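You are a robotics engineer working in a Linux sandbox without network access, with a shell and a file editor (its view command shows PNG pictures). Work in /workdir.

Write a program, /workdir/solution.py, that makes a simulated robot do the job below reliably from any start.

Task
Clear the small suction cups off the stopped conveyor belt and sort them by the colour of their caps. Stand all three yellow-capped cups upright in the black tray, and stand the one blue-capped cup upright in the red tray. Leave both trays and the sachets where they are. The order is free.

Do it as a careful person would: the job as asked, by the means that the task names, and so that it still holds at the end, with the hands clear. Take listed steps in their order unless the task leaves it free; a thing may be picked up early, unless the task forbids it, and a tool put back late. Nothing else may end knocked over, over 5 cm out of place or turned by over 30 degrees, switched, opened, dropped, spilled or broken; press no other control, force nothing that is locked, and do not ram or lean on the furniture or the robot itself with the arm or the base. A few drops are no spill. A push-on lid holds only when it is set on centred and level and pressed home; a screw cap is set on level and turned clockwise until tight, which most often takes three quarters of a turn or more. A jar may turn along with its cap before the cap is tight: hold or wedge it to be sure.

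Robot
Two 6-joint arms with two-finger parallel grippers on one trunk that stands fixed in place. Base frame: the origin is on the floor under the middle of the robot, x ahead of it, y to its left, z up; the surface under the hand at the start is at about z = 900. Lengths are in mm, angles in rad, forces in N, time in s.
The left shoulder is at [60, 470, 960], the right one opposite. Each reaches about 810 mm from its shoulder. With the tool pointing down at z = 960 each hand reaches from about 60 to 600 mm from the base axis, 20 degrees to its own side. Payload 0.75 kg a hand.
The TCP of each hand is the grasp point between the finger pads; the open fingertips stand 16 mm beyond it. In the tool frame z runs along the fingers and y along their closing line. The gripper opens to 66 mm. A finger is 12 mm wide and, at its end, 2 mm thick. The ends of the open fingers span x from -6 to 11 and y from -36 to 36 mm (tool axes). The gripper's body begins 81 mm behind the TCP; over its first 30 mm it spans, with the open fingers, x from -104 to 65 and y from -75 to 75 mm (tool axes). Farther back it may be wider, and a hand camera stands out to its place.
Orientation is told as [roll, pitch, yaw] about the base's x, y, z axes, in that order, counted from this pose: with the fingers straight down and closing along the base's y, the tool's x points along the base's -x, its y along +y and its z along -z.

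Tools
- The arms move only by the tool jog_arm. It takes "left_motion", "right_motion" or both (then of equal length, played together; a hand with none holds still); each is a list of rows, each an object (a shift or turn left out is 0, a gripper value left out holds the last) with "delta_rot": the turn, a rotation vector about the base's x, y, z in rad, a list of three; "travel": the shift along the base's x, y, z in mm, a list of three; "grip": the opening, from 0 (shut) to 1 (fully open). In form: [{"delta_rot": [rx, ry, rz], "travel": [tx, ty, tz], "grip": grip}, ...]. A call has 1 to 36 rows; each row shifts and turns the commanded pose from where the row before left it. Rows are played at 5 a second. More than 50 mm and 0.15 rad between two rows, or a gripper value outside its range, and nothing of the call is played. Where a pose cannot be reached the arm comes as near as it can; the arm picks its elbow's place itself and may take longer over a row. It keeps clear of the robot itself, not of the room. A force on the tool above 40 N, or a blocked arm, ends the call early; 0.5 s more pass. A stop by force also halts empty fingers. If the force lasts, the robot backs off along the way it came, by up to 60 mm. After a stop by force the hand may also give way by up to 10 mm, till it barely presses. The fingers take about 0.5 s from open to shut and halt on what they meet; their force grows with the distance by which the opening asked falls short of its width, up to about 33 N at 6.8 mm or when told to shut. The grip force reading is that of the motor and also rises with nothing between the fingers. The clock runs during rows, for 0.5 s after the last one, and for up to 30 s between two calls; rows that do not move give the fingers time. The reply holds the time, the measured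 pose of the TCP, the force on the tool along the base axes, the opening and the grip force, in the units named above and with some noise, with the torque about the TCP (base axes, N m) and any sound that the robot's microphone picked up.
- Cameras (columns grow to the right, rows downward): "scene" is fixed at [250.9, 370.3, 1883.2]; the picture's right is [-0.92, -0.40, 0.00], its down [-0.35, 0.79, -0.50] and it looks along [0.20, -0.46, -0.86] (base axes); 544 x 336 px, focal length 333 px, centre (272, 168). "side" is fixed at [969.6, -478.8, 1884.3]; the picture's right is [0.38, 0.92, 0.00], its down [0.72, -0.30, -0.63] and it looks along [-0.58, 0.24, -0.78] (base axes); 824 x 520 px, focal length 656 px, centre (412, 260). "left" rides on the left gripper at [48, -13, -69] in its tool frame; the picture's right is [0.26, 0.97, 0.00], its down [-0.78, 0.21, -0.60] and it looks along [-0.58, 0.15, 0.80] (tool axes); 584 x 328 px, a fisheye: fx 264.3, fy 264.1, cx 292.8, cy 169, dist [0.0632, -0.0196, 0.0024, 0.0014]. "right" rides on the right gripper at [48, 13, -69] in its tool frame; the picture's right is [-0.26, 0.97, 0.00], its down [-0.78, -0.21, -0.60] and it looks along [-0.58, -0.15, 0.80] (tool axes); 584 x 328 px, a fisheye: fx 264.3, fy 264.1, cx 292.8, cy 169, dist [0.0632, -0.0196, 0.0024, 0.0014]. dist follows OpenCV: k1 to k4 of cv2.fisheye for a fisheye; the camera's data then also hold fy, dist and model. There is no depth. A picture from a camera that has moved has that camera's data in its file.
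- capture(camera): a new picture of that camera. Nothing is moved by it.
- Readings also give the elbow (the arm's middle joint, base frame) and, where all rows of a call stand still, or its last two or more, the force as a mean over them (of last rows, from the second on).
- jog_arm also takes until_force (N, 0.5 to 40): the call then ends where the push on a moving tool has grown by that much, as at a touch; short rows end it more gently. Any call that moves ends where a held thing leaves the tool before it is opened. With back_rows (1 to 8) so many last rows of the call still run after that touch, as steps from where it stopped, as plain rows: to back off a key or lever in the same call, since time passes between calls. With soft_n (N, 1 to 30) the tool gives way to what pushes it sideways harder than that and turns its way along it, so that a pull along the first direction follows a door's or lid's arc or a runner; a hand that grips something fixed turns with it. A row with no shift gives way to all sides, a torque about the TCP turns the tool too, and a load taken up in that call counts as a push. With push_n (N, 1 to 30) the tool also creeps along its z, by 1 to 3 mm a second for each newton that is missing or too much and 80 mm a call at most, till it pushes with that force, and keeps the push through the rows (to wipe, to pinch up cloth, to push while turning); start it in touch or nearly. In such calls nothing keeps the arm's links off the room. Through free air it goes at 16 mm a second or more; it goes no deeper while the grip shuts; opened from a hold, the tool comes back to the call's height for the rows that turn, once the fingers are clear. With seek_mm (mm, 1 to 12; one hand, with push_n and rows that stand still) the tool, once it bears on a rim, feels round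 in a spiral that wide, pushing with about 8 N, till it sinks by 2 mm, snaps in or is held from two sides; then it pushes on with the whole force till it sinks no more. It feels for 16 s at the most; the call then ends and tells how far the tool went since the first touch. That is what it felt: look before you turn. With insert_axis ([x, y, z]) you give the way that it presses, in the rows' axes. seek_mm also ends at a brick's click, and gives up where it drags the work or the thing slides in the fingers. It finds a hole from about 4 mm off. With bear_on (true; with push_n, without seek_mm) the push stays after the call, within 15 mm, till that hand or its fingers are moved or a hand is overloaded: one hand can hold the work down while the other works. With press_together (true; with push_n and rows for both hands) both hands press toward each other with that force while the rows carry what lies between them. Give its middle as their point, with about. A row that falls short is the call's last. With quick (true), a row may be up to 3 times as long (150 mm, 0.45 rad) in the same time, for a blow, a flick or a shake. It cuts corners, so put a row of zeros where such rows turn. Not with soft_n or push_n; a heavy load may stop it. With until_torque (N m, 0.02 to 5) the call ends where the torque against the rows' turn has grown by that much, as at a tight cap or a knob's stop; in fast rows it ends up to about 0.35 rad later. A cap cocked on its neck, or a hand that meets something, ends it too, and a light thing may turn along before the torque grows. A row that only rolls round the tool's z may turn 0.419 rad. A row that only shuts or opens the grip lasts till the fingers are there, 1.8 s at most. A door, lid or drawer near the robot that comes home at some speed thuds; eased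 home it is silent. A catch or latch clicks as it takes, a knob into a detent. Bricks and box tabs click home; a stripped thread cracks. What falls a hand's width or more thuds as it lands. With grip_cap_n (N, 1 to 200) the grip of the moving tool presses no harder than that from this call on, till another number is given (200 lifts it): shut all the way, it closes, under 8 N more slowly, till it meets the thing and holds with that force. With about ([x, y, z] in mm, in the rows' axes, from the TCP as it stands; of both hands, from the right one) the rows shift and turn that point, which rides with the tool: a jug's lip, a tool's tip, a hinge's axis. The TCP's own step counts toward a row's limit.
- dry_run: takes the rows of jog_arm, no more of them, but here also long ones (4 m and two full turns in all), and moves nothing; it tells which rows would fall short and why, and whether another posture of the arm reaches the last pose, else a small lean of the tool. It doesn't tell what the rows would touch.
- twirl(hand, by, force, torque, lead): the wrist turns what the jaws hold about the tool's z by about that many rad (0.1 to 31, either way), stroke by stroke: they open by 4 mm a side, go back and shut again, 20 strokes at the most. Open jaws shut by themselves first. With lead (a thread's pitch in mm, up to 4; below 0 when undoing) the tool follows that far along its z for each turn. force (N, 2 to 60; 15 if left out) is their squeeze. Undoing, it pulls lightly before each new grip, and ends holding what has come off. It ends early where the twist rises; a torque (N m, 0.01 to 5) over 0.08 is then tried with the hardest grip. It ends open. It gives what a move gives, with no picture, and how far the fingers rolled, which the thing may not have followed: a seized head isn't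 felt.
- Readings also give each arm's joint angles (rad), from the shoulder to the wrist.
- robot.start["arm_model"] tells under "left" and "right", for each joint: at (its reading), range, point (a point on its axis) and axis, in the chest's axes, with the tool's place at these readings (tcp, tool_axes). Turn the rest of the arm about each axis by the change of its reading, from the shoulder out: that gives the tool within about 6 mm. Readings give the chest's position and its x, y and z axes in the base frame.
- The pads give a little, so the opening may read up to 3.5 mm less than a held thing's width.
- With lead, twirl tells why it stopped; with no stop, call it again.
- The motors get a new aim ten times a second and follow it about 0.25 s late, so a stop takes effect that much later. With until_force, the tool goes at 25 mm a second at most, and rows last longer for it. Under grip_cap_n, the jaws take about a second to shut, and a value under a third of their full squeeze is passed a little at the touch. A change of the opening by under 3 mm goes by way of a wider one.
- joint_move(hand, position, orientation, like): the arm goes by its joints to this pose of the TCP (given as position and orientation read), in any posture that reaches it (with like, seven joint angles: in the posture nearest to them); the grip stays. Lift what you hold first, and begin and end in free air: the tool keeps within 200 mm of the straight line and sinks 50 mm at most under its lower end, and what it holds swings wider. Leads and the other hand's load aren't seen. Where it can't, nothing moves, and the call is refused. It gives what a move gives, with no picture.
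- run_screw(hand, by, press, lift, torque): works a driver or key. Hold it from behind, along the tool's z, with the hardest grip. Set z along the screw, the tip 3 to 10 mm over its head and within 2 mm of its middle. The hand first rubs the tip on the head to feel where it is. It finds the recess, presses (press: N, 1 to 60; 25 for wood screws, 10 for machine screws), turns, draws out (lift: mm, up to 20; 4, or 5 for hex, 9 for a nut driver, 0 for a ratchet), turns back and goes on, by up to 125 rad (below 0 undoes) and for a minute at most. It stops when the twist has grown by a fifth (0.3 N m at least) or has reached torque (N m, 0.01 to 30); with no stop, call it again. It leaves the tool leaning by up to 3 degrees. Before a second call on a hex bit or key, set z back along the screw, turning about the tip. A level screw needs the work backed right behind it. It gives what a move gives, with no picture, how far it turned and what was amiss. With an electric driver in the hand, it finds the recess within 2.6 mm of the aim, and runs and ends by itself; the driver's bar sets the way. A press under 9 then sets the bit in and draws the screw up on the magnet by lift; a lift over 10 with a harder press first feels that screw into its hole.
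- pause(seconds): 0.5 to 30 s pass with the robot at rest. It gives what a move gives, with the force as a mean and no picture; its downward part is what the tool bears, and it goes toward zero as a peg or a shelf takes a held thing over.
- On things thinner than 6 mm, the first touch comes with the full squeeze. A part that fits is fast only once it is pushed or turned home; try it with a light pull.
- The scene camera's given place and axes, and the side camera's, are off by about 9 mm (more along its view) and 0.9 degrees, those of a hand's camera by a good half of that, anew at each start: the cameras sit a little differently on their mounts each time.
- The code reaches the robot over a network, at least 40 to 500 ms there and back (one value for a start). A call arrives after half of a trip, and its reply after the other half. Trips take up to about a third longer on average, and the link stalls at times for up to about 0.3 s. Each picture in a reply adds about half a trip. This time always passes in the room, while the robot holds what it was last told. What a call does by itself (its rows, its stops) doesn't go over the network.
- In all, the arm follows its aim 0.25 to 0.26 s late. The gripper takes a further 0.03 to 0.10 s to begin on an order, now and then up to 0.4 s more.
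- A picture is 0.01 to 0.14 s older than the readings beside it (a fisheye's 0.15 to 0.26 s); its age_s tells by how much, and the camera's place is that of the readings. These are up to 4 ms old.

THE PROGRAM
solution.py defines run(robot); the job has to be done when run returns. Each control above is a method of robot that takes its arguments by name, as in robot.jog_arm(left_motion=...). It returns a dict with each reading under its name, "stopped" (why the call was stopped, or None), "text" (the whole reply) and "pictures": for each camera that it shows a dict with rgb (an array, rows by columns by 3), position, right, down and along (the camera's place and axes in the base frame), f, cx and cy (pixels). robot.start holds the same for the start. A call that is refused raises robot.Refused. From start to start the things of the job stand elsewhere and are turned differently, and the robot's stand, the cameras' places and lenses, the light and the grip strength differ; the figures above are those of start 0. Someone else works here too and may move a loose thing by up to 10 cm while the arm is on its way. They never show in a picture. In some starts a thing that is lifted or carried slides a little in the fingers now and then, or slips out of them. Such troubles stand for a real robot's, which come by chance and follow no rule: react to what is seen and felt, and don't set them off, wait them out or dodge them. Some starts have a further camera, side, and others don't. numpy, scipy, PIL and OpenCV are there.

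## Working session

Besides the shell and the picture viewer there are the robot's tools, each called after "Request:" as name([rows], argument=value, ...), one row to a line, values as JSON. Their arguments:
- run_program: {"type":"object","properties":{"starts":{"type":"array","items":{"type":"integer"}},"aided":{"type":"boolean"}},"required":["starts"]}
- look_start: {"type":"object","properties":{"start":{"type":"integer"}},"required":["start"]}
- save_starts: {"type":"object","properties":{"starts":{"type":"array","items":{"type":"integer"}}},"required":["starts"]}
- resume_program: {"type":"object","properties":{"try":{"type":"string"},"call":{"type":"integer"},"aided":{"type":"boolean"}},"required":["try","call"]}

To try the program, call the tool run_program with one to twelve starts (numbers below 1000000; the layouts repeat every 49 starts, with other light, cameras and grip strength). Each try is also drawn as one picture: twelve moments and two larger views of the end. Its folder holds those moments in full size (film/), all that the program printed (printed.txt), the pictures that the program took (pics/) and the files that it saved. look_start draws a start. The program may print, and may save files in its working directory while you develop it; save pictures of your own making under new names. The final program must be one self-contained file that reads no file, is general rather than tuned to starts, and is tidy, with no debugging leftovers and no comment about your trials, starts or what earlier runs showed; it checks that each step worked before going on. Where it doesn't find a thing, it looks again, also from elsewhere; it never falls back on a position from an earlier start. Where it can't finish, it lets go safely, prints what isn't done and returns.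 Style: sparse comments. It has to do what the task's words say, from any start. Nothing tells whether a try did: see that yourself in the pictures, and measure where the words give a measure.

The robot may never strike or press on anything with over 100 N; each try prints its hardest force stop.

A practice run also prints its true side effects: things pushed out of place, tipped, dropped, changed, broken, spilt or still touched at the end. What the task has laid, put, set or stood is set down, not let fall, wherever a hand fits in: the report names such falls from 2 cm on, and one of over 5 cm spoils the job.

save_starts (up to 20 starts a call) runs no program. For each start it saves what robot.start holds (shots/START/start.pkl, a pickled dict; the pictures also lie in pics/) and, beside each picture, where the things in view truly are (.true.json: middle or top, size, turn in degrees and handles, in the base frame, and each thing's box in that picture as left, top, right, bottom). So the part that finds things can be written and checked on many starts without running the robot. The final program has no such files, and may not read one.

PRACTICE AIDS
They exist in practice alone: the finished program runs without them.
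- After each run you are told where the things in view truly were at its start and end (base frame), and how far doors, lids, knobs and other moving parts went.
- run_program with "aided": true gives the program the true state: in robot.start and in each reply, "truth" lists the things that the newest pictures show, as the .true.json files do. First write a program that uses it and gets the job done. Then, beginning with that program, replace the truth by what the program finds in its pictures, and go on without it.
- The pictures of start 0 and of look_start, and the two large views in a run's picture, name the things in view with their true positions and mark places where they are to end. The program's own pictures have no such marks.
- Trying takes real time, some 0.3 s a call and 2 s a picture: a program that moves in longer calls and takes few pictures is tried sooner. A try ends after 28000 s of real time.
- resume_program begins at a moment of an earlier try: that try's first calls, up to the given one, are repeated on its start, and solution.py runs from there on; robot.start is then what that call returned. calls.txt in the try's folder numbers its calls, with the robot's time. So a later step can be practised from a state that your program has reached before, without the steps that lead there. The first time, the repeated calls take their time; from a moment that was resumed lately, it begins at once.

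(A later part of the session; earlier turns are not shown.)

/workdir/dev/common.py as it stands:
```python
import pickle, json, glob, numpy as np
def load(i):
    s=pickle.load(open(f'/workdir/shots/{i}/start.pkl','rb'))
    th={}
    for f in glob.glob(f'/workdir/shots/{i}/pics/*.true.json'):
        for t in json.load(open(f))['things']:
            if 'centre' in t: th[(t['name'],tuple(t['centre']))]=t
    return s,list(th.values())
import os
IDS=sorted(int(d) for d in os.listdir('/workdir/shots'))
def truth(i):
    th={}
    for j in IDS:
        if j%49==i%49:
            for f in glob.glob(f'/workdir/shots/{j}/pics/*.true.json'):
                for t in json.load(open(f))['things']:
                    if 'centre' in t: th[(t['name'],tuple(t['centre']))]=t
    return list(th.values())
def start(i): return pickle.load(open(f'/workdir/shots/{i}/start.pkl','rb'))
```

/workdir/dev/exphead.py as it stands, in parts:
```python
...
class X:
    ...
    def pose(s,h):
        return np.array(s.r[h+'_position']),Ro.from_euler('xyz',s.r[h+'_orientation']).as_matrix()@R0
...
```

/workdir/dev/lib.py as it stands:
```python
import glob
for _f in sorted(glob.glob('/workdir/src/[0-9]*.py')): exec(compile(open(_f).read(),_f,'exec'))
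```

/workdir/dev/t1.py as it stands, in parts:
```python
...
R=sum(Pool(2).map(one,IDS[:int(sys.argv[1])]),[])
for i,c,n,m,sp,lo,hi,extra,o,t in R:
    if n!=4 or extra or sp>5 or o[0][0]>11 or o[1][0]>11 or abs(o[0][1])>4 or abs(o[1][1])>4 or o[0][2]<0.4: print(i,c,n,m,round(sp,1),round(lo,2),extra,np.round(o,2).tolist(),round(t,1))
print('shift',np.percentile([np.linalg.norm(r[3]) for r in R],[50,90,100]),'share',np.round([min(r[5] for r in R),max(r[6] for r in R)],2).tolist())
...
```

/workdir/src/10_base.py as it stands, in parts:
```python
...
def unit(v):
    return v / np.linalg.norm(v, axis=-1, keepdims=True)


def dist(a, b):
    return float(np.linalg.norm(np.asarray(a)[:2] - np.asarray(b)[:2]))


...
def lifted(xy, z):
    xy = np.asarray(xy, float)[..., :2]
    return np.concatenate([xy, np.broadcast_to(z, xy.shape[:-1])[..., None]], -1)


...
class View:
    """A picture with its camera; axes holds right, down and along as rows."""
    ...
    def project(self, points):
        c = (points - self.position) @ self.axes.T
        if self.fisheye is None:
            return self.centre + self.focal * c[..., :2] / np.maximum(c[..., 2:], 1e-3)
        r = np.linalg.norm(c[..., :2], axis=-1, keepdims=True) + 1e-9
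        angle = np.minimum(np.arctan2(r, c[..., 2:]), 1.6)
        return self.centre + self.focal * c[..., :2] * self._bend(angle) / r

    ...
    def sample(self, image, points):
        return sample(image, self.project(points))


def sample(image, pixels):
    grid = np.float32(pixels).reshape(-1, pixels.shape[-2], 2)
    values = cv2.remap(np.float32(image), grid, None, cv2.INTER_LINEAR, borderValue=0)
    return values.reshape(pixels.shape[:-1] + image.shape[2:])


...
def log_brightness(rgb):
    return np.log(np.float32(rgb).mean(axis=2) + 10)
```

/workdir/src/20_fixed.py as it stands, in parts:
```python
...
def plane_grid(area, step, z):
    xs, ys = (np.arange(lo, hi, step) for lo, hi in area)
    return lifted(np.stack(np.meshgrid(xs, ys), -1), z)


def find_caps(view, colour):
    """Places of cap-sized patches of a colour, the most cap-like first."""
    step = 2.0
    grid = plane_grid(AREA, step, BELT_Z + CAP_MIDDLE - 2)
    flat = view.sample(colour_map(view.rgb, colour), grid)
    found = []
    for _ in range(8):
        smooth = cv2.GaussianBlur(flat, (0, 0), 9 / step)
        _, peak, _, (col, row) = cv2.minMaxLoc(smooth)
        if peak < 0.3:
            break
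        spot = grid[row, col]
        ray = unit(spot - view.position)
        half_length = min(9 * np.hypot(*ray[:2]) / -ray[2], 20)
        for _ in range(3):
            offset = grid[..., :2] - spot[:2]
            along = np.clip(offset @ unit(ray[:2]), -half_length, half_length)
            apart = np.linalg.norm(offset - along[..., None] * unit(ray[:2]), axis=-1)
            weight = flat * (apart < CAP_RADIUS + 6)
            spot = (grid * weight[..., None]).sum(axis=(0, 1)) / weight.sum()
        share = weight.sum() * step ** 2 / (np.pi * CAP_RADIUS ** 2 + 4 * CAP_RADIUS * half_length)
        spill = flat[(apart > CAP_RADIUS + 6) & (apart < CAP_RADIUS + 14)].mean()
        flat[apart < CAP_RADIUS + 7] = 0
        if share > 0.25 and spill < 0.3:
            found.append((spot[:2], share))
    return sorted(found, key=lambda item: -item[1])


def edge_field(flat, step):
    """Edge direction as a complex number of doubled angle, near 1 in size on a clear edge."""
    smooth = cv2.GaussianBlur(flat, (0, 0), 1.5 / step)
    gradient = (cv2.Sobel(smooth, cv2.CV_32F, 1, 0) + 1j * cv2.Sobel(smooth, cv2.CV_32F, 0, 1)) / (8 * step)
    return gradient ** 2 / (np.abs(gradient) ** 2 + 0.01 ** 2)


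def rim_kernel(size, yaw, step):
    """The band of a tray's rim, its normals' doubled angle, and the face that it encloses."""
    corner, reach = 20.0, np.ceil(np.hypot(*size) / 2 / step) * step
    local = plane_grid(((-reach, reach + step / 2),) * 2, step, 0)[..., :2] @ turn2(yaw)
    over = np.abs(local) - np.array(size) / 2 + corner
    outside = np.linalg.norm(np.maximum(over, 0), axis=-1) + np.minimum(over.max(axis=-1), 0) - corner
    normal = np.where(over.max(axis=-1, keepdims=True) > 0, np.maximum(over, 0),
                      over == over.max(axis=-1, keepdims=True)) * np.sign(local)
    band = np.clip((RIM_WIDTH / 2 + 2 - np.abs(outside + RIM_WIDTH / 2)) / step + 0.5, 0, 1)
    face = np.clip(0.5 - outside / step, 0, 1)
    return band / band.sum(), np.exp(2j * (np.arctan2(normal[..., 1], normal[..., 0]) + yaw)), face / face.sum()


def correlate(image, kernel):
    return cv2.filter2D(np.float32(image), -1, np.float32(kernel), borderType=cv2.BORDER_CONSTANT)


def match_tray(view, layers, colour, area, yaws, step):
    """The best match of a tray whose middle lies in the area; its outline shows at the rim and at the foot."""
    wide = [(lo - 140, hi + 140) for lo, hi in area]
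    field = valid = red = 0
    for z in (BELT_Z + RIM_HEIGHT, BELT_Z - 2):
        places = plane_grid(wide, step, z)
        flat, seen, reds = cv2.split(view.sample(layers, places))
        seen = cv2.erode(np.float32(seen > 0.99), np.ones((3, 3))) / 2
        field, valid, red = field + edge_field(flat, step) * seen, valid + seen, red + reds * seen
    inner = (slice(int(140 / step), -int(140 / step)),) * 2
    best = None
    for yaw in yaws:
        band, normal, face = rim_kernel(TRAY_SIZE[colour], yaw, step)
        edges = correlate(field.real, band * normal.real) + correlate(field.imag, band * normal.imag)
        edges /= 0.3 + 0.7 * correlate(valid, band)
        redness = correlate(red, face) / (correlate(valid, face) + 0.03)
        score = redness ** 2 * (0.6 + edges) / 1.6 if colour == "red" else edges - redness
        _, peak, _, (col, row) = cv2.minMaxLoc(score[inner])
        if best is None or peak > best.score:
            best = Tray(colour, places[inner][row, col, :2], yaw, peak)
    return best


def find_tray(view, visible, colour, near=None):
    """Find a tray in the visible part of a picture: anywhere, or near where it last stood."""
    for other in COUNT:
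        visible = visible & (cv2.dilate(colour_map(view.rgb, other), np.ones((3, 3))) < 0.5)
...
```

```bash
cd /workdir/src; python3 - <<'E'
s=open('20_fixed.py').read()
s=s.replace('''        flat, seen, reds = cv2.split(view.sample(layers, places))
''','''        flat, seen, reds = cv2.split(view.sample(layers, places))
''')
old=s[s.index('    field = valid = red = 0'):s.index('        _, peak, _, (col, row) = cv2.minMaxLoc(score[inner])')]
new='''    field = valid = red = 0
    for z in (BELT_Z - 2, BELT_Z + RIM_HEIGHT):
        places = plane_grid(wide, step, z)
        flat, seen, reds = cv2.split(view.sample(layers, places))
        seen = cv2.erode(np.float32(seen > 0.99), np.ones((3, 3))) / 2
        field, valid, red = field + edge_field(flat, step) * seen, valid + seen, red + reds * seen
    towards = view.position - lifted(np.mean(area, axis=1), BELT_Z)
    parallax = np.clip(towards[:2] / towards[2] * RIM_HEIGHT, -45, 45)
    inner = (slice(int(140 / step), -int(140 / step)),) * 2
    best = None
    for yaw in yaws:
        band, normal, face = rim_kernel(TRAY_SIZE[colour], yaw, step)
        edges = correlate(field.real, band * normal.real) + correlate(field.imag, band * normal.imag)
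        edges /= 0.3 + 0.7 * correlate(valid, band)
        redness = correlate(red, face / face.sum()) / (correlate(valid, face / face.sum()) + 0.03)
        if colour == "red":
            score = redness ** 2 * (0.6 + edges) / 1.6
        else:
            foot = cv2.warpAffine(face, np.c_[np.eye(2), parallax / step], face.shape)
            floor, walls = (correlate(flat * seen, part) / (correlate(seen, part) + 1e-3)
                            for part in (face * foot, np.abs(face - foot)))
            score = edges * (1 + 0.2 * np.tanh((floor - walls) / 0.3)) - redness
'''
s=s.replace(old,new).replace("np.exp(2j * (np.arctan2(normal[..., 1], normal[..., 0]) + yaw)), face / face.sum()","np.exp(2j * (np.arctan2(normal[..., 1], normal[..., 0]) + yaw)), face")
s=s.replace("np.ceil(np.hypot(*size) / 2 / step) * step","np.ceil((np.hypot(*size) / 2 + 20) / step) * step")
s=s.replace('''    found = []
    for _ in range(8):''','''    tint = view.sample(view.rgb, grid)
    found = []
    for _ in range(8):''')
s=s.replace('''        if share > 0.25 and spill < 0.3:
            found.append((spot[:2], share))''','''        red, green, blue = np.tensordot(weight, tint, 2)
        if share > 0.25 and spill < 0.3:
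            found.append((spot[:2], share, red/green, red/blue, blue/green))''')
open('20_fixed.py','w').write(s)
E
cd ../dev; cat > t2.py <<'E'
from common import *
from lib import *
np.set_printoptions(precision=2,suppress=True,linewidth=200)
A={}
for i in IDS:
    s=start(i); th=truth(i)
    for c in ('scene','side'):
        v=View(s['pictures'][c])
        for col in COUNT:
            T=[np.array(t['centre'][:2]) for t in th if col in t['name']]
            for f in find_caps(v,col):
                A.setdefault((col,min(dist(f[0],t) for t in T)<50),[]).append(f[1:])
for k,a in A.items(): print(k,len(a),'\n',np.percentile(a,[0,2,50,98,100],axis=0).T)
E
python3 t2.py
```

```text
('yellow', True) 480 
 [[0.56 0.66 0.88 1.05 1.1 ]
 [0.9  0.91 0.94 0.99 1.01]
 [1.82 2.17 3.6  5.75 7.02]
 [0.13 0.16 0.26 0.43 0.5 ]]
('yellow', False) 47 
 [[0.25 0.27 0.34 0.43 0.45]
 [1.04 1.05 1.14 1.19 1.19]
 [2.32 2.47 3.73 5.4  6.37]
 [0.19 0.21 0.3  0.44 0.46]]
('blue', True) 159 
 [[0.34 0.46 0.7  0.86 0.92]
 [0.3  0.31 0.44 0.62 0.68]
 [0.15 0.17 0.25 0.38 0.43]
 [1.56 1.61 1.79 1.93 2.03]]
('blue', False) 1 
 [[0.29 0.29 0.29 0.29 0.29]
 [0.52 0.52 0.52 0.52 0.52]
 [0.26 0.26 0.26 0.26 0.26]
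 [1.99 1.99 1.99 1.99 1.99]]
```

```bash
cd /workdir/src; python3 - <<'E'
s=open('20_fixed.py').read()
s=s.replace('''        red, green, blue = np.tensordot(weight, tint, 2)
        if share > 0.25 and spill < 0.3:
            found.append((spot[:2], share, red/green, red/blue, blue/green))''','''        red, green, _ = np.tensordot(weight, tint, 2)
        if share > 0.25 and spill < 0.3 and red < green * (0.96 + 0.15 * share):
            found.append((spot[:2], share))''')
open('20_fixed.py','w').write(s)
E
cd ../dev; cat > z7.py <<'E'
from common import *
from lib import *
R0=np.diag([-1.,1,-1])
L=pickle.load(open(f'../runs/007_start3/log.pkl','rb'))
caps=[(h,r,last) for tag,h,r,last in L[1:] if tag=='cap' and h in HANDS]
ims=[]
for h,r,last in (caps[0],caps[8]):
    v=View(r['pictures'][h]); R=Rotation.from_euler('xyz',last[h+'_orientation']).as_matrix()@R0; p=np.array(last[h+'_position'])
    row=[]
    for y in (-33,33):
        # rectified onto the finger's inner face: columns = tool x, rows = -tool z
        X,Z=np.meshgrid(np.arange(-30,40,1/6),np.arange(30,-45,-1/6))
        P=np.stack([X,X*0+y,Z],-1)@R.T+p
        im=np.ascontiguousarray((255*np.clip(v.sample(v.rgb,P)/255,0,1)**0.5).astype(np.uint8))
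        for x in range(-30,40,10):
            for z in range(-40,31,10): cv2.circle(im,((x+30)*6,(30-z)*6),2,(255,0,0) if x or z else (0,255,0),-1)
        ims.append(im)
cv2.imwrite('m.png',np.hstack(ims)[...,::-1])
E
python3 z7.py; sed -i 's/extra or sp>5/extra or sp>7/; s/>11 /\>17 /g' t1.py; python3 t1.py 80
```

```text
7 scene 4 [-5.9 -5.7] 1.0 0.68 [] [[22.21, 0.0, 0.69], [6.04, -1.0, 0.69]] 2.6
20 scene 3 [3.6 9.5] 1.7 0.64 [] [[3.47, -2.0, 0.58], [2.8, -1.0, 0.14]] 1.9
25 scene 4 [  4.6 -11.7] 1.4 0.57 [] [[23.73, 0.0, 0.78], [4.54, 0.0, 0.66]] 2.8
28 side 4 [1.1 0.9] 0.7 0.74 [] [[20.49, 0.0, 0.68], [4.27, 1.0, 0.69]] 2.4
44 scene 4 [-13.4  16.6] 5.1 0.74 [] [[12.22, -1.0, 0.69], [23.5, 0.0, 0.6]] 2.2
101 side 4 [-1.9  2.1] 2.1 0.64 [] [[18.26, 1.0, 0.77], [3.0, -2.0, 0.66]] 2.4
102 scene 4 [ -7.1 -19. ] 3.6 0.83 [] [[23.44, -3.0, 0.65], [7.53, 0.0, 0.69]] 2.4
111 scene 4 [-41.3  -9.7] 3.1 0.85 [('blue', array([ 549., -117.]), np.float64(0.29))] [[12.85, -1.0, 0.71], [15.76, -1.0, 0.73]] 2.3
shift [11.6 22.1 42.4] share [0.34, 1.1]
[[0.29, 0.0, 0.53, 0.42, 0.0, 0.14], [2.34, 0.0, 0.62, 2.44, 0.0, 0.63], [5.69, 1.0, 0.73, 5.19, 0.0, 0.69], [11.45, 2.0, 0.81, 9.21, 2.0, 0.75], [23.73, 3.0, 0.9, 23.5, 3.0, 0.81]]
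```

View /workdir/dev/m.png

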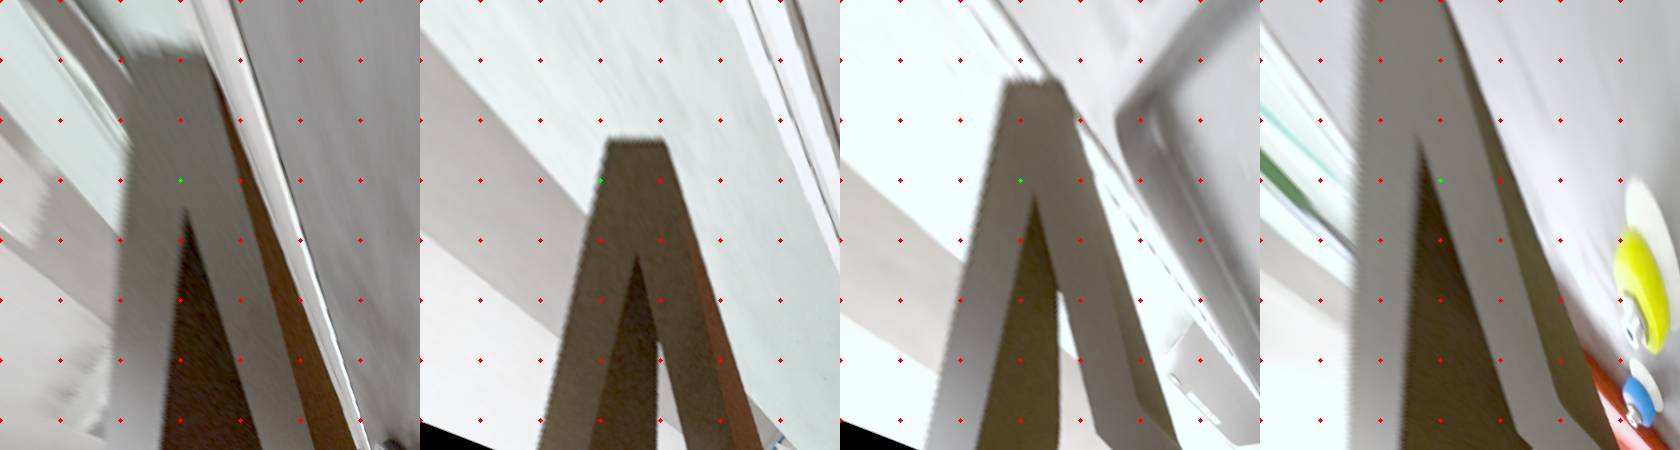

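```bash
cd /workdir/src; cat > 30_hand.py <<'E'
DOWNWARD = np.diag([-1.0, 1.0, -1.0])
OPENING = 66.0
FM = [-4.5, 5.5, 0.17, 0.33, 0.2]


def read_pose(reading, hand):
    axes = Rotation.from_euler("xyz", reading[hand + "_orientation"]).as_matrix() @ DOWNWARD
    return np.array(reading[hand + "_position"], float), axes


def finger_outline(width):
    """Points on the outline of both fingers' ends in the tool frame, and points just inside it."""
    t = np.linspace(0, 1, 12)[:, None]
    edge, inside = [], []
    for side in (-1, 1):
        y = side * width / 2
        back, front = np.array([FM[0], y, 16]), np.array([FM[1], y, 16])
        outer = front + [0, 2 * side, 0]
        for start, span, inward in ((back, np.array([-FM[2], 0, -1]) * 40, [1, 0, 0]),
                                    (back, front - back, [0, 0, -1]),
                                    (outer, np.array([FM[3], FM[4] * side, -1]) * 40, [-1, 0, 0])):
            points = start + (0.1 + 0.8 * t) * span
            edge.append(points)
            inside.append(points + inward)
    return np.array(edge), np.array(inside)


def tool_view(picture, pose):
    """A hand camera's picture, with the camera where it is said to be in the tool frame."""
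    view = View(picture)
    view.position = (view.position - pose[0]) @ pose[1]
    view.axes = view.axes @ pose[1]
    return view


def fit_mount(views, width):
    """Where the hand camera really sits in the tool frame, from the dark fingers in its pictures."""
    view = views[0]
    edge, inside = finger_outline(width)
    pixels = view.project(edge)
    tangent = unit(np.gradient(pixels, axis=1))
    normal = tangent[..., ::-1] * [1, -1]
    normal *= -np.sign(((view.project(inside) - pixels) * normal).sum(axis=-1, keepdims=True))
    edge, normal = edge.reshape(-1, 3), normal.reshape(-1, 2)
    images = [log_brightness(v.rgb) for v in views]

    def contrast(shifts, blur, reach):
        pixels = view.project(edge - shifts[:, None])
        rises = [sample(image, pixels + reach * normal) - sample(image, pixels - reach * normal)
                 for image in (cv2.GaussianBlur(image, (0, 0), blur) for image in images)]
        return np.tanh(np.array(rises) / 0.8).mean(axis=(0, 2))

    shift = np.zeros(3)
    for step, count, blur, reach in ((1.5, 10, 2.0, 4.0), (0.5, 5, 1.0, 2.0), (0.2, 4, 0.8, 1.5)):
        steps = np.arange(-count, count + 1) * step
        shifts = shift + (np.stack(np.meshgrid(steps, steps, 1.5 * steps), -1).reshape(-1, 3)) @ view.axes
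        scores = contrast(shifts, blur, reach)
        shift = shifts[np.argmax(scores)]
    return view.position + shift, scores.max()


E
cd ../dev; cat > t3.py <<'E'
from common import *
from lib import *
import lib,sys
from scipy.optimize import minimize
np.set_printoptions(precision=2,suppress=True,linewidth=200)
V=[]
for i in IDS[:40]:
    s=start(i)
    for h in HANDS:
        v=tool_view(s['pictures'][h],read_pose(s,h)); V.append((i,h,v,cv2.GaussianBlur(log_brightness(v.rgb),(0,0),1.0)))
for it in range(3):
    res=[fit_mount([v],66) for _,_,v,_ in V]
    sh=np.array([p-v[2].position for (p,_),v in zip(res,V)]); sc=np.array([s for _,s in res])
    shc=np.array([v[2].axes@d for v,d in zip(V,sh)])
    print('FM',np.array(FM),'mean',sh.mean(0),'std cam',shc.std(0),'max',np.abs(shc).max(0),'score',np.percentile(sc,[0,10,50,100]))
    def cost(x):
        FM[:]=x; edge,inside=finger_outline(66); tot=0
        for (i,h,v,L),d in zip(V,sh):
            px=v.project(edge-d); t=unit(np.gradient(px,axis=1)); n=t[...,::-1]*[1,-1]
            n*=-np.sign(((v.project(inside-d)-px)*n).sum(-1,keepdims=True))
            tot+=np.tanh((sample(L,px+2*n)-sample(L,px-2*n))/0.8).mean()
        return -tot/len(V)
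    x0=np.array(FM); r=minimize(cost,x0,method='Nelder-Mead',options={'maxfev':150,'initial_simplex':np.vstack([x0,x0+np.diag([.5,.5,.03,.03,.05])])})
    FM[:]=r.x; FM[0]-=sh.mean(0)[0]; FM[1]-=sh.mean(0)[0]; print(r.fun)
res=[fit_mount([v],66) for _,_,v,_ in V]; print(FM)
ims=[]
for k in np.argsort([s for _,s in res])[[0,1,2,3,4,5,10,20,40,60,70,79]]:
    i,h,v,L=V[k]; v.position=res[k][0]; im=np.ascontiguousarray(np.uint8(255*np.clip(v.rgb/255,0,1)**0.6))[40:240,130:470]
    im=cv2.resize(im,None,fx=1.25,fy=1.25)
    for p in v.project(finger_outline(66)[0]).reshape(-1,2): cv2.circle(im,tuple(np.int32(((p-[130,40])+.5)*1.25)),1,(255,0,0),-1)
    cv2.putText(im,f'{i}{h[0]} {res[k][1]:.2f}',(5,20),0,0.6,(0,255,0),2); ims.append(im)
cv2.imwrite('m.png',np.vstack([np.hstack(ims[k:k+4]) for k in range(0,12,4)])[...,::-1])
E
time python3 t3.py
```

```text
FM [-4.5   5.5   0.17  0.33  0.2 ] mean [-2.72  0.55  2.43] std cam [2.92 3.03 6.42] max [ 7.8   7.5  20.25] score [0.44 0.52 0.63 0.83]
-0.7639209032058716
FM [-0.86  8.93  0.18  0.22  0.39] mean [0.11 0.54 2.05] std cam [3.07 3.14 6.44] max [ 7.5   9.5  18.45] score [0.56 0.61 0.72 0.9 ]
-0.7783914804458618
FM [-0.76  8.83  0.18  0.21  0.4 ] mean [0.05 0.53 1.96] std cam [3.07 3.16 6.44] max [ 7.5   9.3  18.45] score [0.57 0.61 0.72 0.91]
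-0.7786577939987183
[np.float64(-0.7706982059130585), np.float64(8.787556939199415), np.float64(0.18244903583995298), np.float64(0.21155295711377747), np.float64(0.40593249435211926)]
real	0m50.343s
user	0m45.987s
sys	0m6.070s
```

View /workdir/dev/m.png

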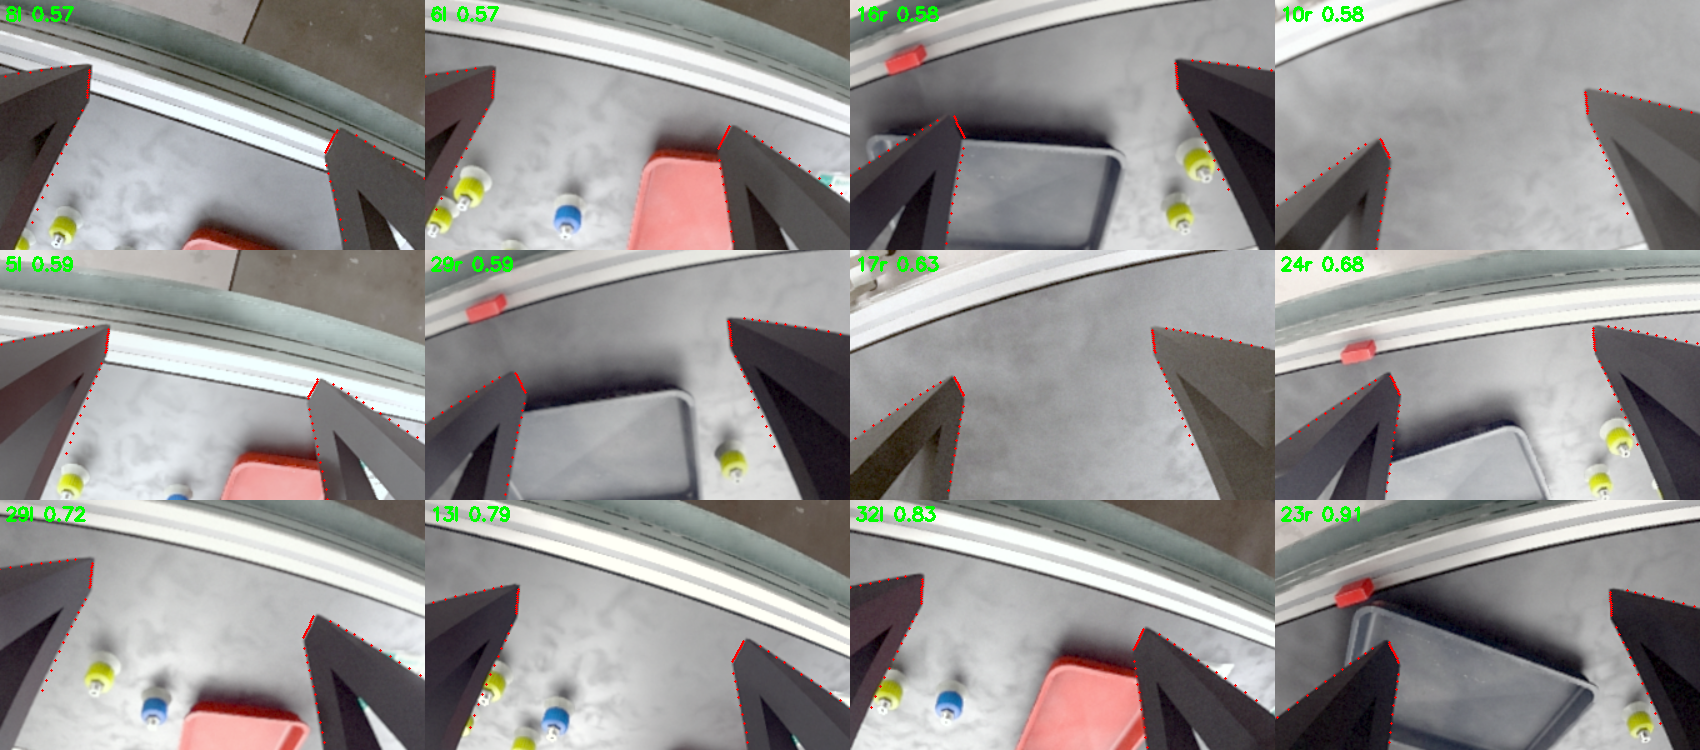

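```bash
cd /workdir/src; python3 - <<'E'
s=open('30_hand.py').read()
s=s.replace("FM = [-4.5, 5.5, 0.17, 0.33, 0.2]","FM = [-0.8, 8.8, 0.18, 0.21, 0.4, 0.05, 0.0, 16.0]")
s=s.replace("y = side * width / 2","y = side * (width / 2 + FM[6])").replace("y, 16]","y, FM[7]]").replace("[-FM[2], 0, -1]","[-FM[2], FM[5] * side, -1]")
open('30_hand.py','w').write(s)
s=open('../dev/t3.py').read()
s=s.replace("[.5,.5,.03,.03,.05]","[.5,.5,.03,.03,.05,.04,0.001,0.5]").replace("IDS[:40]","IDS").replace("range(3)","range(4)").replace("'maxfev':150","'maxfev':250")
s=s.replace("print(r.fun)","FM[7]-=sh.mean(0)[2]*0; FM[6]=0; print(r.fun)")
open('../dev/t3.py','w').write(s)
E
cd ../dev; time python3 t3.py
```

```text
FM [-0.8   8.8   0.18  0.21  0.4   0.05  0.   16.  ] mean [0.23 0.37 0.86] std cam [3.19 3.18 6.45] max [ 9.   9.3 18.3] score [0.53 0.59 0.69 0.81]
-0.8129619359970093
FM [-0.99  8.66  0.37  0.21  0.44  0.11  0.   15.53] mean [-0.07  0.39  1.08] std cam [3.19 3.18 6.41] max [ 8.7  9.2 18.3] score [0.59 0.69 0.8  0.91]
-0.8224449157714844
FM [-0.76  8.84  0.37  0.2   0.45  0.1   0.   15.5 ] mean [-0.01  0.39  1.13] std cam [3.18 3.18 6.42] max [ 8.7  9.2 18.3] score [0.58 0.7  0.8  0.91]
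-0.8224485516548157
FM [-0.74  8.86  0.37  0.2   0.45  0.1   0.   15.53] mean [-0.01  0.39  1.14] std cam [3.19 3.18 6.43] max [ 8.7  9.2 18.3] score [0.58 0.7  0.8  0.91]
-0.8224081993103027
[np.float64(-0.7455146399355953), np.float64(8.862958350812137), np.float64(0.374341300057767), np.float64(0.19795492850696172), np.float64(0.44860332667784003), np.float64(0.10490820150420606), 0, np.float64(15.531971883255377)]
real	2m11.883s
user	1m59.931s
sys	0m14.860s
```

```bash
cd /workdir; ls; ls src dev runs; cat src/10_base.py src/20_fixed.py src/30_hand.py
```

```text
dev
pics
runs
shots
solution.py
src
start0
dev:
a1.py
a2.py
a3.py
a4.py
common.py
exphead.py
kin.py
lib.py
list.py
m.png
m_left.png
m_scene.png
m_side.png
mont.py
t1.py
t2.py
t3.py
z.py
z2.py
z3.py
z4.py
z5.py
z6.py
z7.py

runs:
004_start0
005_start0
006_start0
007_start3

src:
10_base.py
20_fixed.py
30_hand.py
"""Sort the suction cups on the belt into two trays by the colour of their caps."""
from dataclasses import dataclass

import cv2
import numpy as np
from scipy.optimize import least_squares
from scipy.spatial.transform import Rotation

UP = np.array([0.0, 0.0, 1.0])
HANDS = ("left", "right")
COUNT = {"yellow": 3, "blue": 1}
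TRAY_OF = {"yellow": "black", "blue": "red"}

BELT_Z = 900.0
AREA = ((330.0, 770.0), (-640.0, 640.0))
TRAY_SIZE = {"black": (170.0, 240.0), "red": (140.0, 200.0)}
RIM_HEIGHT, RIM_WIDTH, TRAY_FLOOR = 28.0, 8.0, 4.0
CUP_HEIGHT, SKIRT_RADIUS, CAP_RADIUS, CAP_MIDDLE = 43.0, 18.0, 14.0, 21.0


def unit(v):
    return v / np.linalg.norm(v, axis=-1, keepdims=True)


def dist(a, b):
    return float(np.linalg.norm(np.asarray(a)[:2] - np.asarray(b)[:2]))


def turn(rotvec):
    return Rotation.from_rotvec(rotvec).as_matrix()


def turn2(angle):
    c, s = np.cos(angle), np.sin(angle)
    return np.array([[c, -s], [s, c]])


def lifted(xy, z):
    xy = np.asarray(xy, float)[..., :2]
    return np.concatenate([xy, np.broadcast_to(z, xy.shape[:-1])[..., None]], -1)


def balanced(rgb):
    """Take out the colour cast: most of the room is grey."""
    rgb = np.float32(rgb)
    pixels = rgb[::3, ::3].reshape(-1, 3)
    level = pixels.mean(axis=1)
    pixels = pixels[(level > 30) & (level < 235)]
    if len(pixels) < 100:
        return rgb
    cast = np.median(pixels / pixels.mean(axis=1, keepdims=True), axis=0)
    return rgb / np.clip(cast, 0.8, 1.25)


class View:
    """A picture with its camera; axes holds right, down and along as rows."""

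    def __init__(self, picture):
        self.rgb = balanced(picture["rgb"])
        self.position = np.array(picture["position"], float)
        axes = np.array([picture[k] for k in ("right", "down", "along")], float)
        u, _, vt = np.linalg.svd(axes)
        self.axes = u @ vt
        self.focal = np.array([picture["f"], picture.get("fy", picture["f"])], float)
        self.centre = np.array([picture["cx"], picture["cy"]], float) - 0.5
        self.fisheye = np.array(picture["dist"], float) if picture.get("model") == "fisheye" else None

    def _bend(self, angle):
        return angle * np.polyval(np.r_[self.fisheye[::-1], 1.0], angle * angle)

    def project(self, points):
        c = (points - self.position) @ self.axes.T
        if self.fisheye is None:
            return self.centre + self.focal * c[..., :2] / np.maximum(c[..., 2:], 1e-3)
        r = np.linalg.norm(c[..., :2], axis=-1, keepdims=True) + 1e-9
        angle = np.minimum(np.arctan2(r, c[..., 2:]), 1.6)
        return self.centre + self.focal * c[..., :2] * self._bend(angle) / r

    def rays(self, pixels):
        m = (np.asarray(pixels, float) - self.centre) / self.focal
        if self.fisheye is None:
            return unit(lifted(m, 1.0)) @ self.axes
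        r = np.linalg.norm(m, axis=-1, keepdims=True) + 1e-9
        table = np.linspace(0, 1.6, 400)
        angle = np.interp(r, self._bend(table), table)
        return np.concatenate([m / r * np.sin(angle), np.cos(angle)], -1) @ self.axes

    def on_plane(self, pixels, z):
        rays = self.rays(pixels)
        return self.position + rays * (z - self.position[2]) / np.minimum(rays[..., 2:], -1e-3)

    def sample(self, image, points):
        return sample(image, self.project(points))


def sample(image, pixels):
    grid = np.float32(pixels).reshape(-1, pixels.shape[-2], 2)
    values = cv2.remap(np.float32(image), grid, None, cv2.INTER_LINEAR, borderValue=0)
    return values.reshape(pixels.shape[:-1] + image.shape[2:])


def colour_map(rgb, colour):
    """How much of each pixel has that colour, from 0 to 1."""
    r, g, b = np.moveaxis(cv2.GaussianBlur(np.float32(rgb), (0, 0), 0.6), -1, 0)
    if colour == "yellow":
        value = (np.minimum(1.25 * r, g) - b - 3 * np.maximum(r - 1.1 * g, 0)) / (g + 12)
    elif colour == "blue":
        value = (np.minimum(b, 4 * (b - g) + r) - r) / (b + 12) - 0.1
    else:
        value = (r - np.maximum(g, b)) / (r + 12) + 0.1
    return np.clip((value - 0.25) / 0.3, 0, 1)


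def log_brightness(rgb):
    return np.log(np.float32(rgb).mean(axis=2) + 10)


@dataclass
class Tray:
    colour: str
    xy: np.ndarray
    yaw: float
    score: float = 0.0

    def local(self, points):
        return (np.asarray(points)[..., :2] - self.xy) @ turn2(self.yaw)

    def depth(self, points):
        """How far points lie inside the outer edge of the rim; negative outside."""
        over = np.abs(self.local(points)) - np.array(TRAY_SIZE[self.colour]) / 2
        return -np.linalg.norm(np.maximum(over, 0), axis=-1) - np.minimum(over.max(axis=-1), 0)


def plane_grid(area, step, z):
    xs, ys = (np.arange(lo, hi, step) for lo, hi in area)
    return lifted(np.stack(np.meshgrid(xs, ys), -1), z)


def find_caps(view, colour):
    """Places of cap-sized patches of a colour, the most cap-like first."""
    step = 2.0
    grid = plane_grid(AREA, step, BELT_Z + CAP_MIDDLE - 2)
    flat = view.sample(colour_map(view.rgb, colour), grid)
    tint = view.sample(view.rgb, grid)
    found = []
    for _ in range(8):
        smooth = cv2.GaussianBlur(flat, (0, 0), 9 / step)
        _, peak, _, (col, row) = cv2.minMaxLoc(smooth)
        if peak < 0.3:
            break
        spot = grid[row, col]
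        ray = unit(spot - view.position)
        half_length = min(9 * np.hypot(*ray[:2]) / -ray[2], 20)
        for _ in range(3):
            offset = grid[..., :2] - spot[:2]
            along = np.clip(offset @ unit(ray[:2]), -half_length, half_length)
            apart = np.linalg.norm(offset - along[..., None] * unit(ray[:2]), axis=-1)
            weight = flat * (apart < CAP_RADIUS + 6)
            spot = (grid * weight[..., None]).sum(axis=(0, 1)) / weight.sum()
        share = weight.sum() * step ** 2 / (np.pi * CAP_RADIUS ** 2 + 4 * CAP_RADIUS * half_length)
        spill = flat[(apart > CAP_RADIUS + 6) & (apart < CAP_RADIUS + 14)].mean()
        flat[apart < CAP_RADIUS + 7] = 0
        red, green, _ = np.tensordot(weight, tint, 2)
        if share > 0.25 and spill < 0.3 and red < green * (0.96 + 0.15 * share):
            found.append((spot[:2], share))
    return sorted(found, key=lambda item: -item[1])


def edge_field(flat, step):
    """Edge direction as a complex number of doubled angle, near 1 in size on a clear edge."""
    smooth = cv2.GaussianBlur(flat, (0, 0), 1.5 / step)
    gradient = (cv2.Sobel(smooth, cv2.CV_32F, 1, 0) + 1j * cv2.Sobel(smooth, cv2.CV_32F, 0, 1)) / (8 * step)
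    return gradient ** 2 / (np.abs(gradient) ** 2 + 0.01 ** 2)


def rim_kernel(size, yaw, step):
    """The band of a tray's rim, its normals' doubled angle, and the face that it encloses."""
    corner, reach = 20.0, np.ceil((np.hypot(*size) / 2 + 20) / step) * step
    local = plane_grid(((-reach, reach + step / 2),) * 2, step, 0)[..., :2] @ turn2(yaw)
    over = np.abs(local) - np.array(size) / 2 + corner
    outside = np.linalg.norm(np.maximum(over, 0), axis=-1) + np.minimum(over.max(axis=-1), 0) - corner
    normal = np.where(over.max(axis=-1, keepdims=True) > 0, np.maximum(over, 0),
                      over == over.max(axis=-1, keepdims=True)) * np.sign(local)
    band = np.clip((RIM_WIDTH / 2 + 2 - np.abs(outside + RIM_WIDTH / 2)) / step + 0.5, 0, 1)
    face = np.clip(0.5 - outside / step, 0, 1)
    return band / band.sum(), np.exp(2j * (np.arctan2(normal[..., 1], normal[..., 0]) + yaw)), face


def correlate(image, kernel):
    return cv2.filter2D(np.float32(image), -1, np.float32(kernel), borderType=cv2.BORDER_CONSTANT)


def match_tray(view, layers, colour, area, yaws, step):
    """The best match of a tray whose middle lies in the area; its outline shows at the rim and at the foot."""
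    wide = [(lo - 140, hi + 140) for lo, hi in area]
    field = valid = red = 0
    for z in (BELT_Z - 2, BELT_Z + RIM_HEIGHT):
        places = plane_grid(wide, step, z)
        flat, seen, reds = cv2.split(view.sample(layers, places))
        seen = cv2.erode(np.float32(seen > 0.99), np.ones((3, 3))) / 2
        field, valid, red = field + edge_field(flat, step) * seen, valid + seen, red + reds * seen
    towards = view.position - lifted(np.mean(area, axis=1), BELT_Z)
    parallax = np.clip(towards[:2] / towards[2] * RIM_HEIGHT, -45, 45)
    inner = (slice(int(140 / step), -int(140 / step)),) * 2
    best = None
    for yaw in yaws:
        band, normal, face = rim_kernel(TRAY_SIZE[colour], yaw, step)
        edges = correlate(field.real, band * normal.real) + correlate(field.imag, band * normal.imag)
        edges /= 0.3 + 0.7 * correlate(valid, band)
        redness = correlate(red, face / face.sum()) / (correlate(valid, face / face.sum()) + 0.03)
        if colour == "red":
            score = redness ** 2 * (0.6 + edges) / 1.6
        else:
            foot = cv2.warpAffine(face, np.c_[np.eye(2), parallax / step], face.shape)
            floor, walls = (correlate(flat * seen, part) / (correlate(seen, part) + 1e-3)
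                            for part in (face * foot, np.abs(face - foot)))
            score = edges * (1 + 0.2 * np.tanh((floor - walls) / 0.3)) - redness
        _, peak, _, (col, row) = cv2.minMaxLoc(score[inner])
        if best is None or peak > best.score:
            best = Tray(colour, places[inner][row, col, :2], yaw, peak)
    return best


def find_tray(view, visible, colour, near=None):
    """Find a tray in the visible part of a picture: anywhere, or near where it last stood."""
    for other in COUNT:
        visible = visible & (cv2.dilate(colour_map(view.rgb, other), np.ones((3, 3))) < 0.5)
    layers = np.dstack([log_brightness(view.rgb), visible, colour_map(view.rgb, "red")])
    if near is None:
        area, yaws = [(lo + 60, hi - 60) for lo, hi in AREA], np.radians(np.arange(0, 180, 6))
    else:
        area, yaws = [(c - 130, c + 130) for c in near.xy], near.yaw + np.radians(np.arange(-30, 31, 6))
    rough = match_tray(view, layers, colour, area, yaws, 4.0)
    area, yaws = [(c - 40, c + 40) for c in rough.xy], rough.yaw + np.radians(np.arange(-4, 5, 2))
    return match_tray(view, layers, colour, area, yaws, 2.0)


DOWNWARD = np.diag([-1.0, 1.0, -1.0])
OPENING = 66.0
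FM = [-0.8, 8.8, 0.18, 0.21, 0.4, 0.05, 0.0, 16.0]


def read_pose(reading, hand):
    axes = Rotation.from_euler("xyz", reading[hand + "_orientation"]).as_matrix() @ DOWNWARD
    return np.array(reading[hand + "_position"], float), axes


def finger_outline(width):
    """Points on the outline of both fingers' ends in the tool frame, and points just inside it."""
    t = np.linspace(0, 1, 12)[:, None]
    edge, inside = [], []
    for side in (-1, 1):
        y = side * (width / 2 + FM[6])
        back, front = np.array([FM[0], y, FM[7]]), np.array([FM[1], y, FM[7]])
        outer = front + [0, 2 * side, 0]
        for start, span, inward in ((back, np.array([-FM[2], FM[5] * side, -1]) * 40, [1, 0, 0]),
                                    (back, front - back, [0, 0, -1]),
                                    (outer, np.array([FM[3], FM[4] * side, -1]) * 40, [-1, 0, 0])):
            points = start + (0.1 + 0.8 * t) * span
            edge.append(points)
            inside.append(points + inward)
    return np.array(edge), np.array(inside)


def tool_view(picture, pose):
    """A hand camera's picture, with the camera where it is said to be in the tool frame."""
    view = View(picture)
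    view.position = (view.position - pose[0]) @ pose[1]
    view.axes = view.axes @ pose[1]
    return view


def fit_mount(views, width):
    """Where the hand camera really sits in the tool frame, from the dark fingers in its pictures."""
    view = views[0]
    edge, inside = finger_outline(width)
    pixels = view.project(edge)
    tangent = unit(np.gradient(pixels, axis=1))
    normal = tangent[..., ::-1] * [1, -1]
    normal *= -np.sign(((view.project(inside) - pixels) * normal).sum(axis=-1, keepdims=True))
    edge, normal = edge.reshape(-1, 3), normal.reshape(-1, 2)
    images = [log_brightness(v.rgb) for v in views]

    def contrast(shifts, blur, reach):
        pixels = view.project(edge - shifts[:, None])
        rises = [sample(image, pixels + reach * normal) - sample(image, pixels - reach * normal)
                 for image in (cv2.GaussianBlur(image, (0, 0), blur) for image in images)]
        return np.tanh(np.array(rises) / 0.8).mean(axis=(0, 2))

    shift = np.zeros(3)
    for step, count, blur, reach in ((1.5, 10, 2.0, 4.0), (0.5, 5, 1.0, 2.0), (0.2, 4, 0.8, 1.5)):
        steps = np.arange(-count, count + 1) * step
        shifts = shift + (np.stack(np.meshgrid(steps, steps, 1.5 * steps), -1).reshape(-1, 3)) @ view.axes
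        scores = contrast(shifts, blur, reach)
        shift = shifts[np.argmax(scores)]
    return view.position + shift, scores.max()
```

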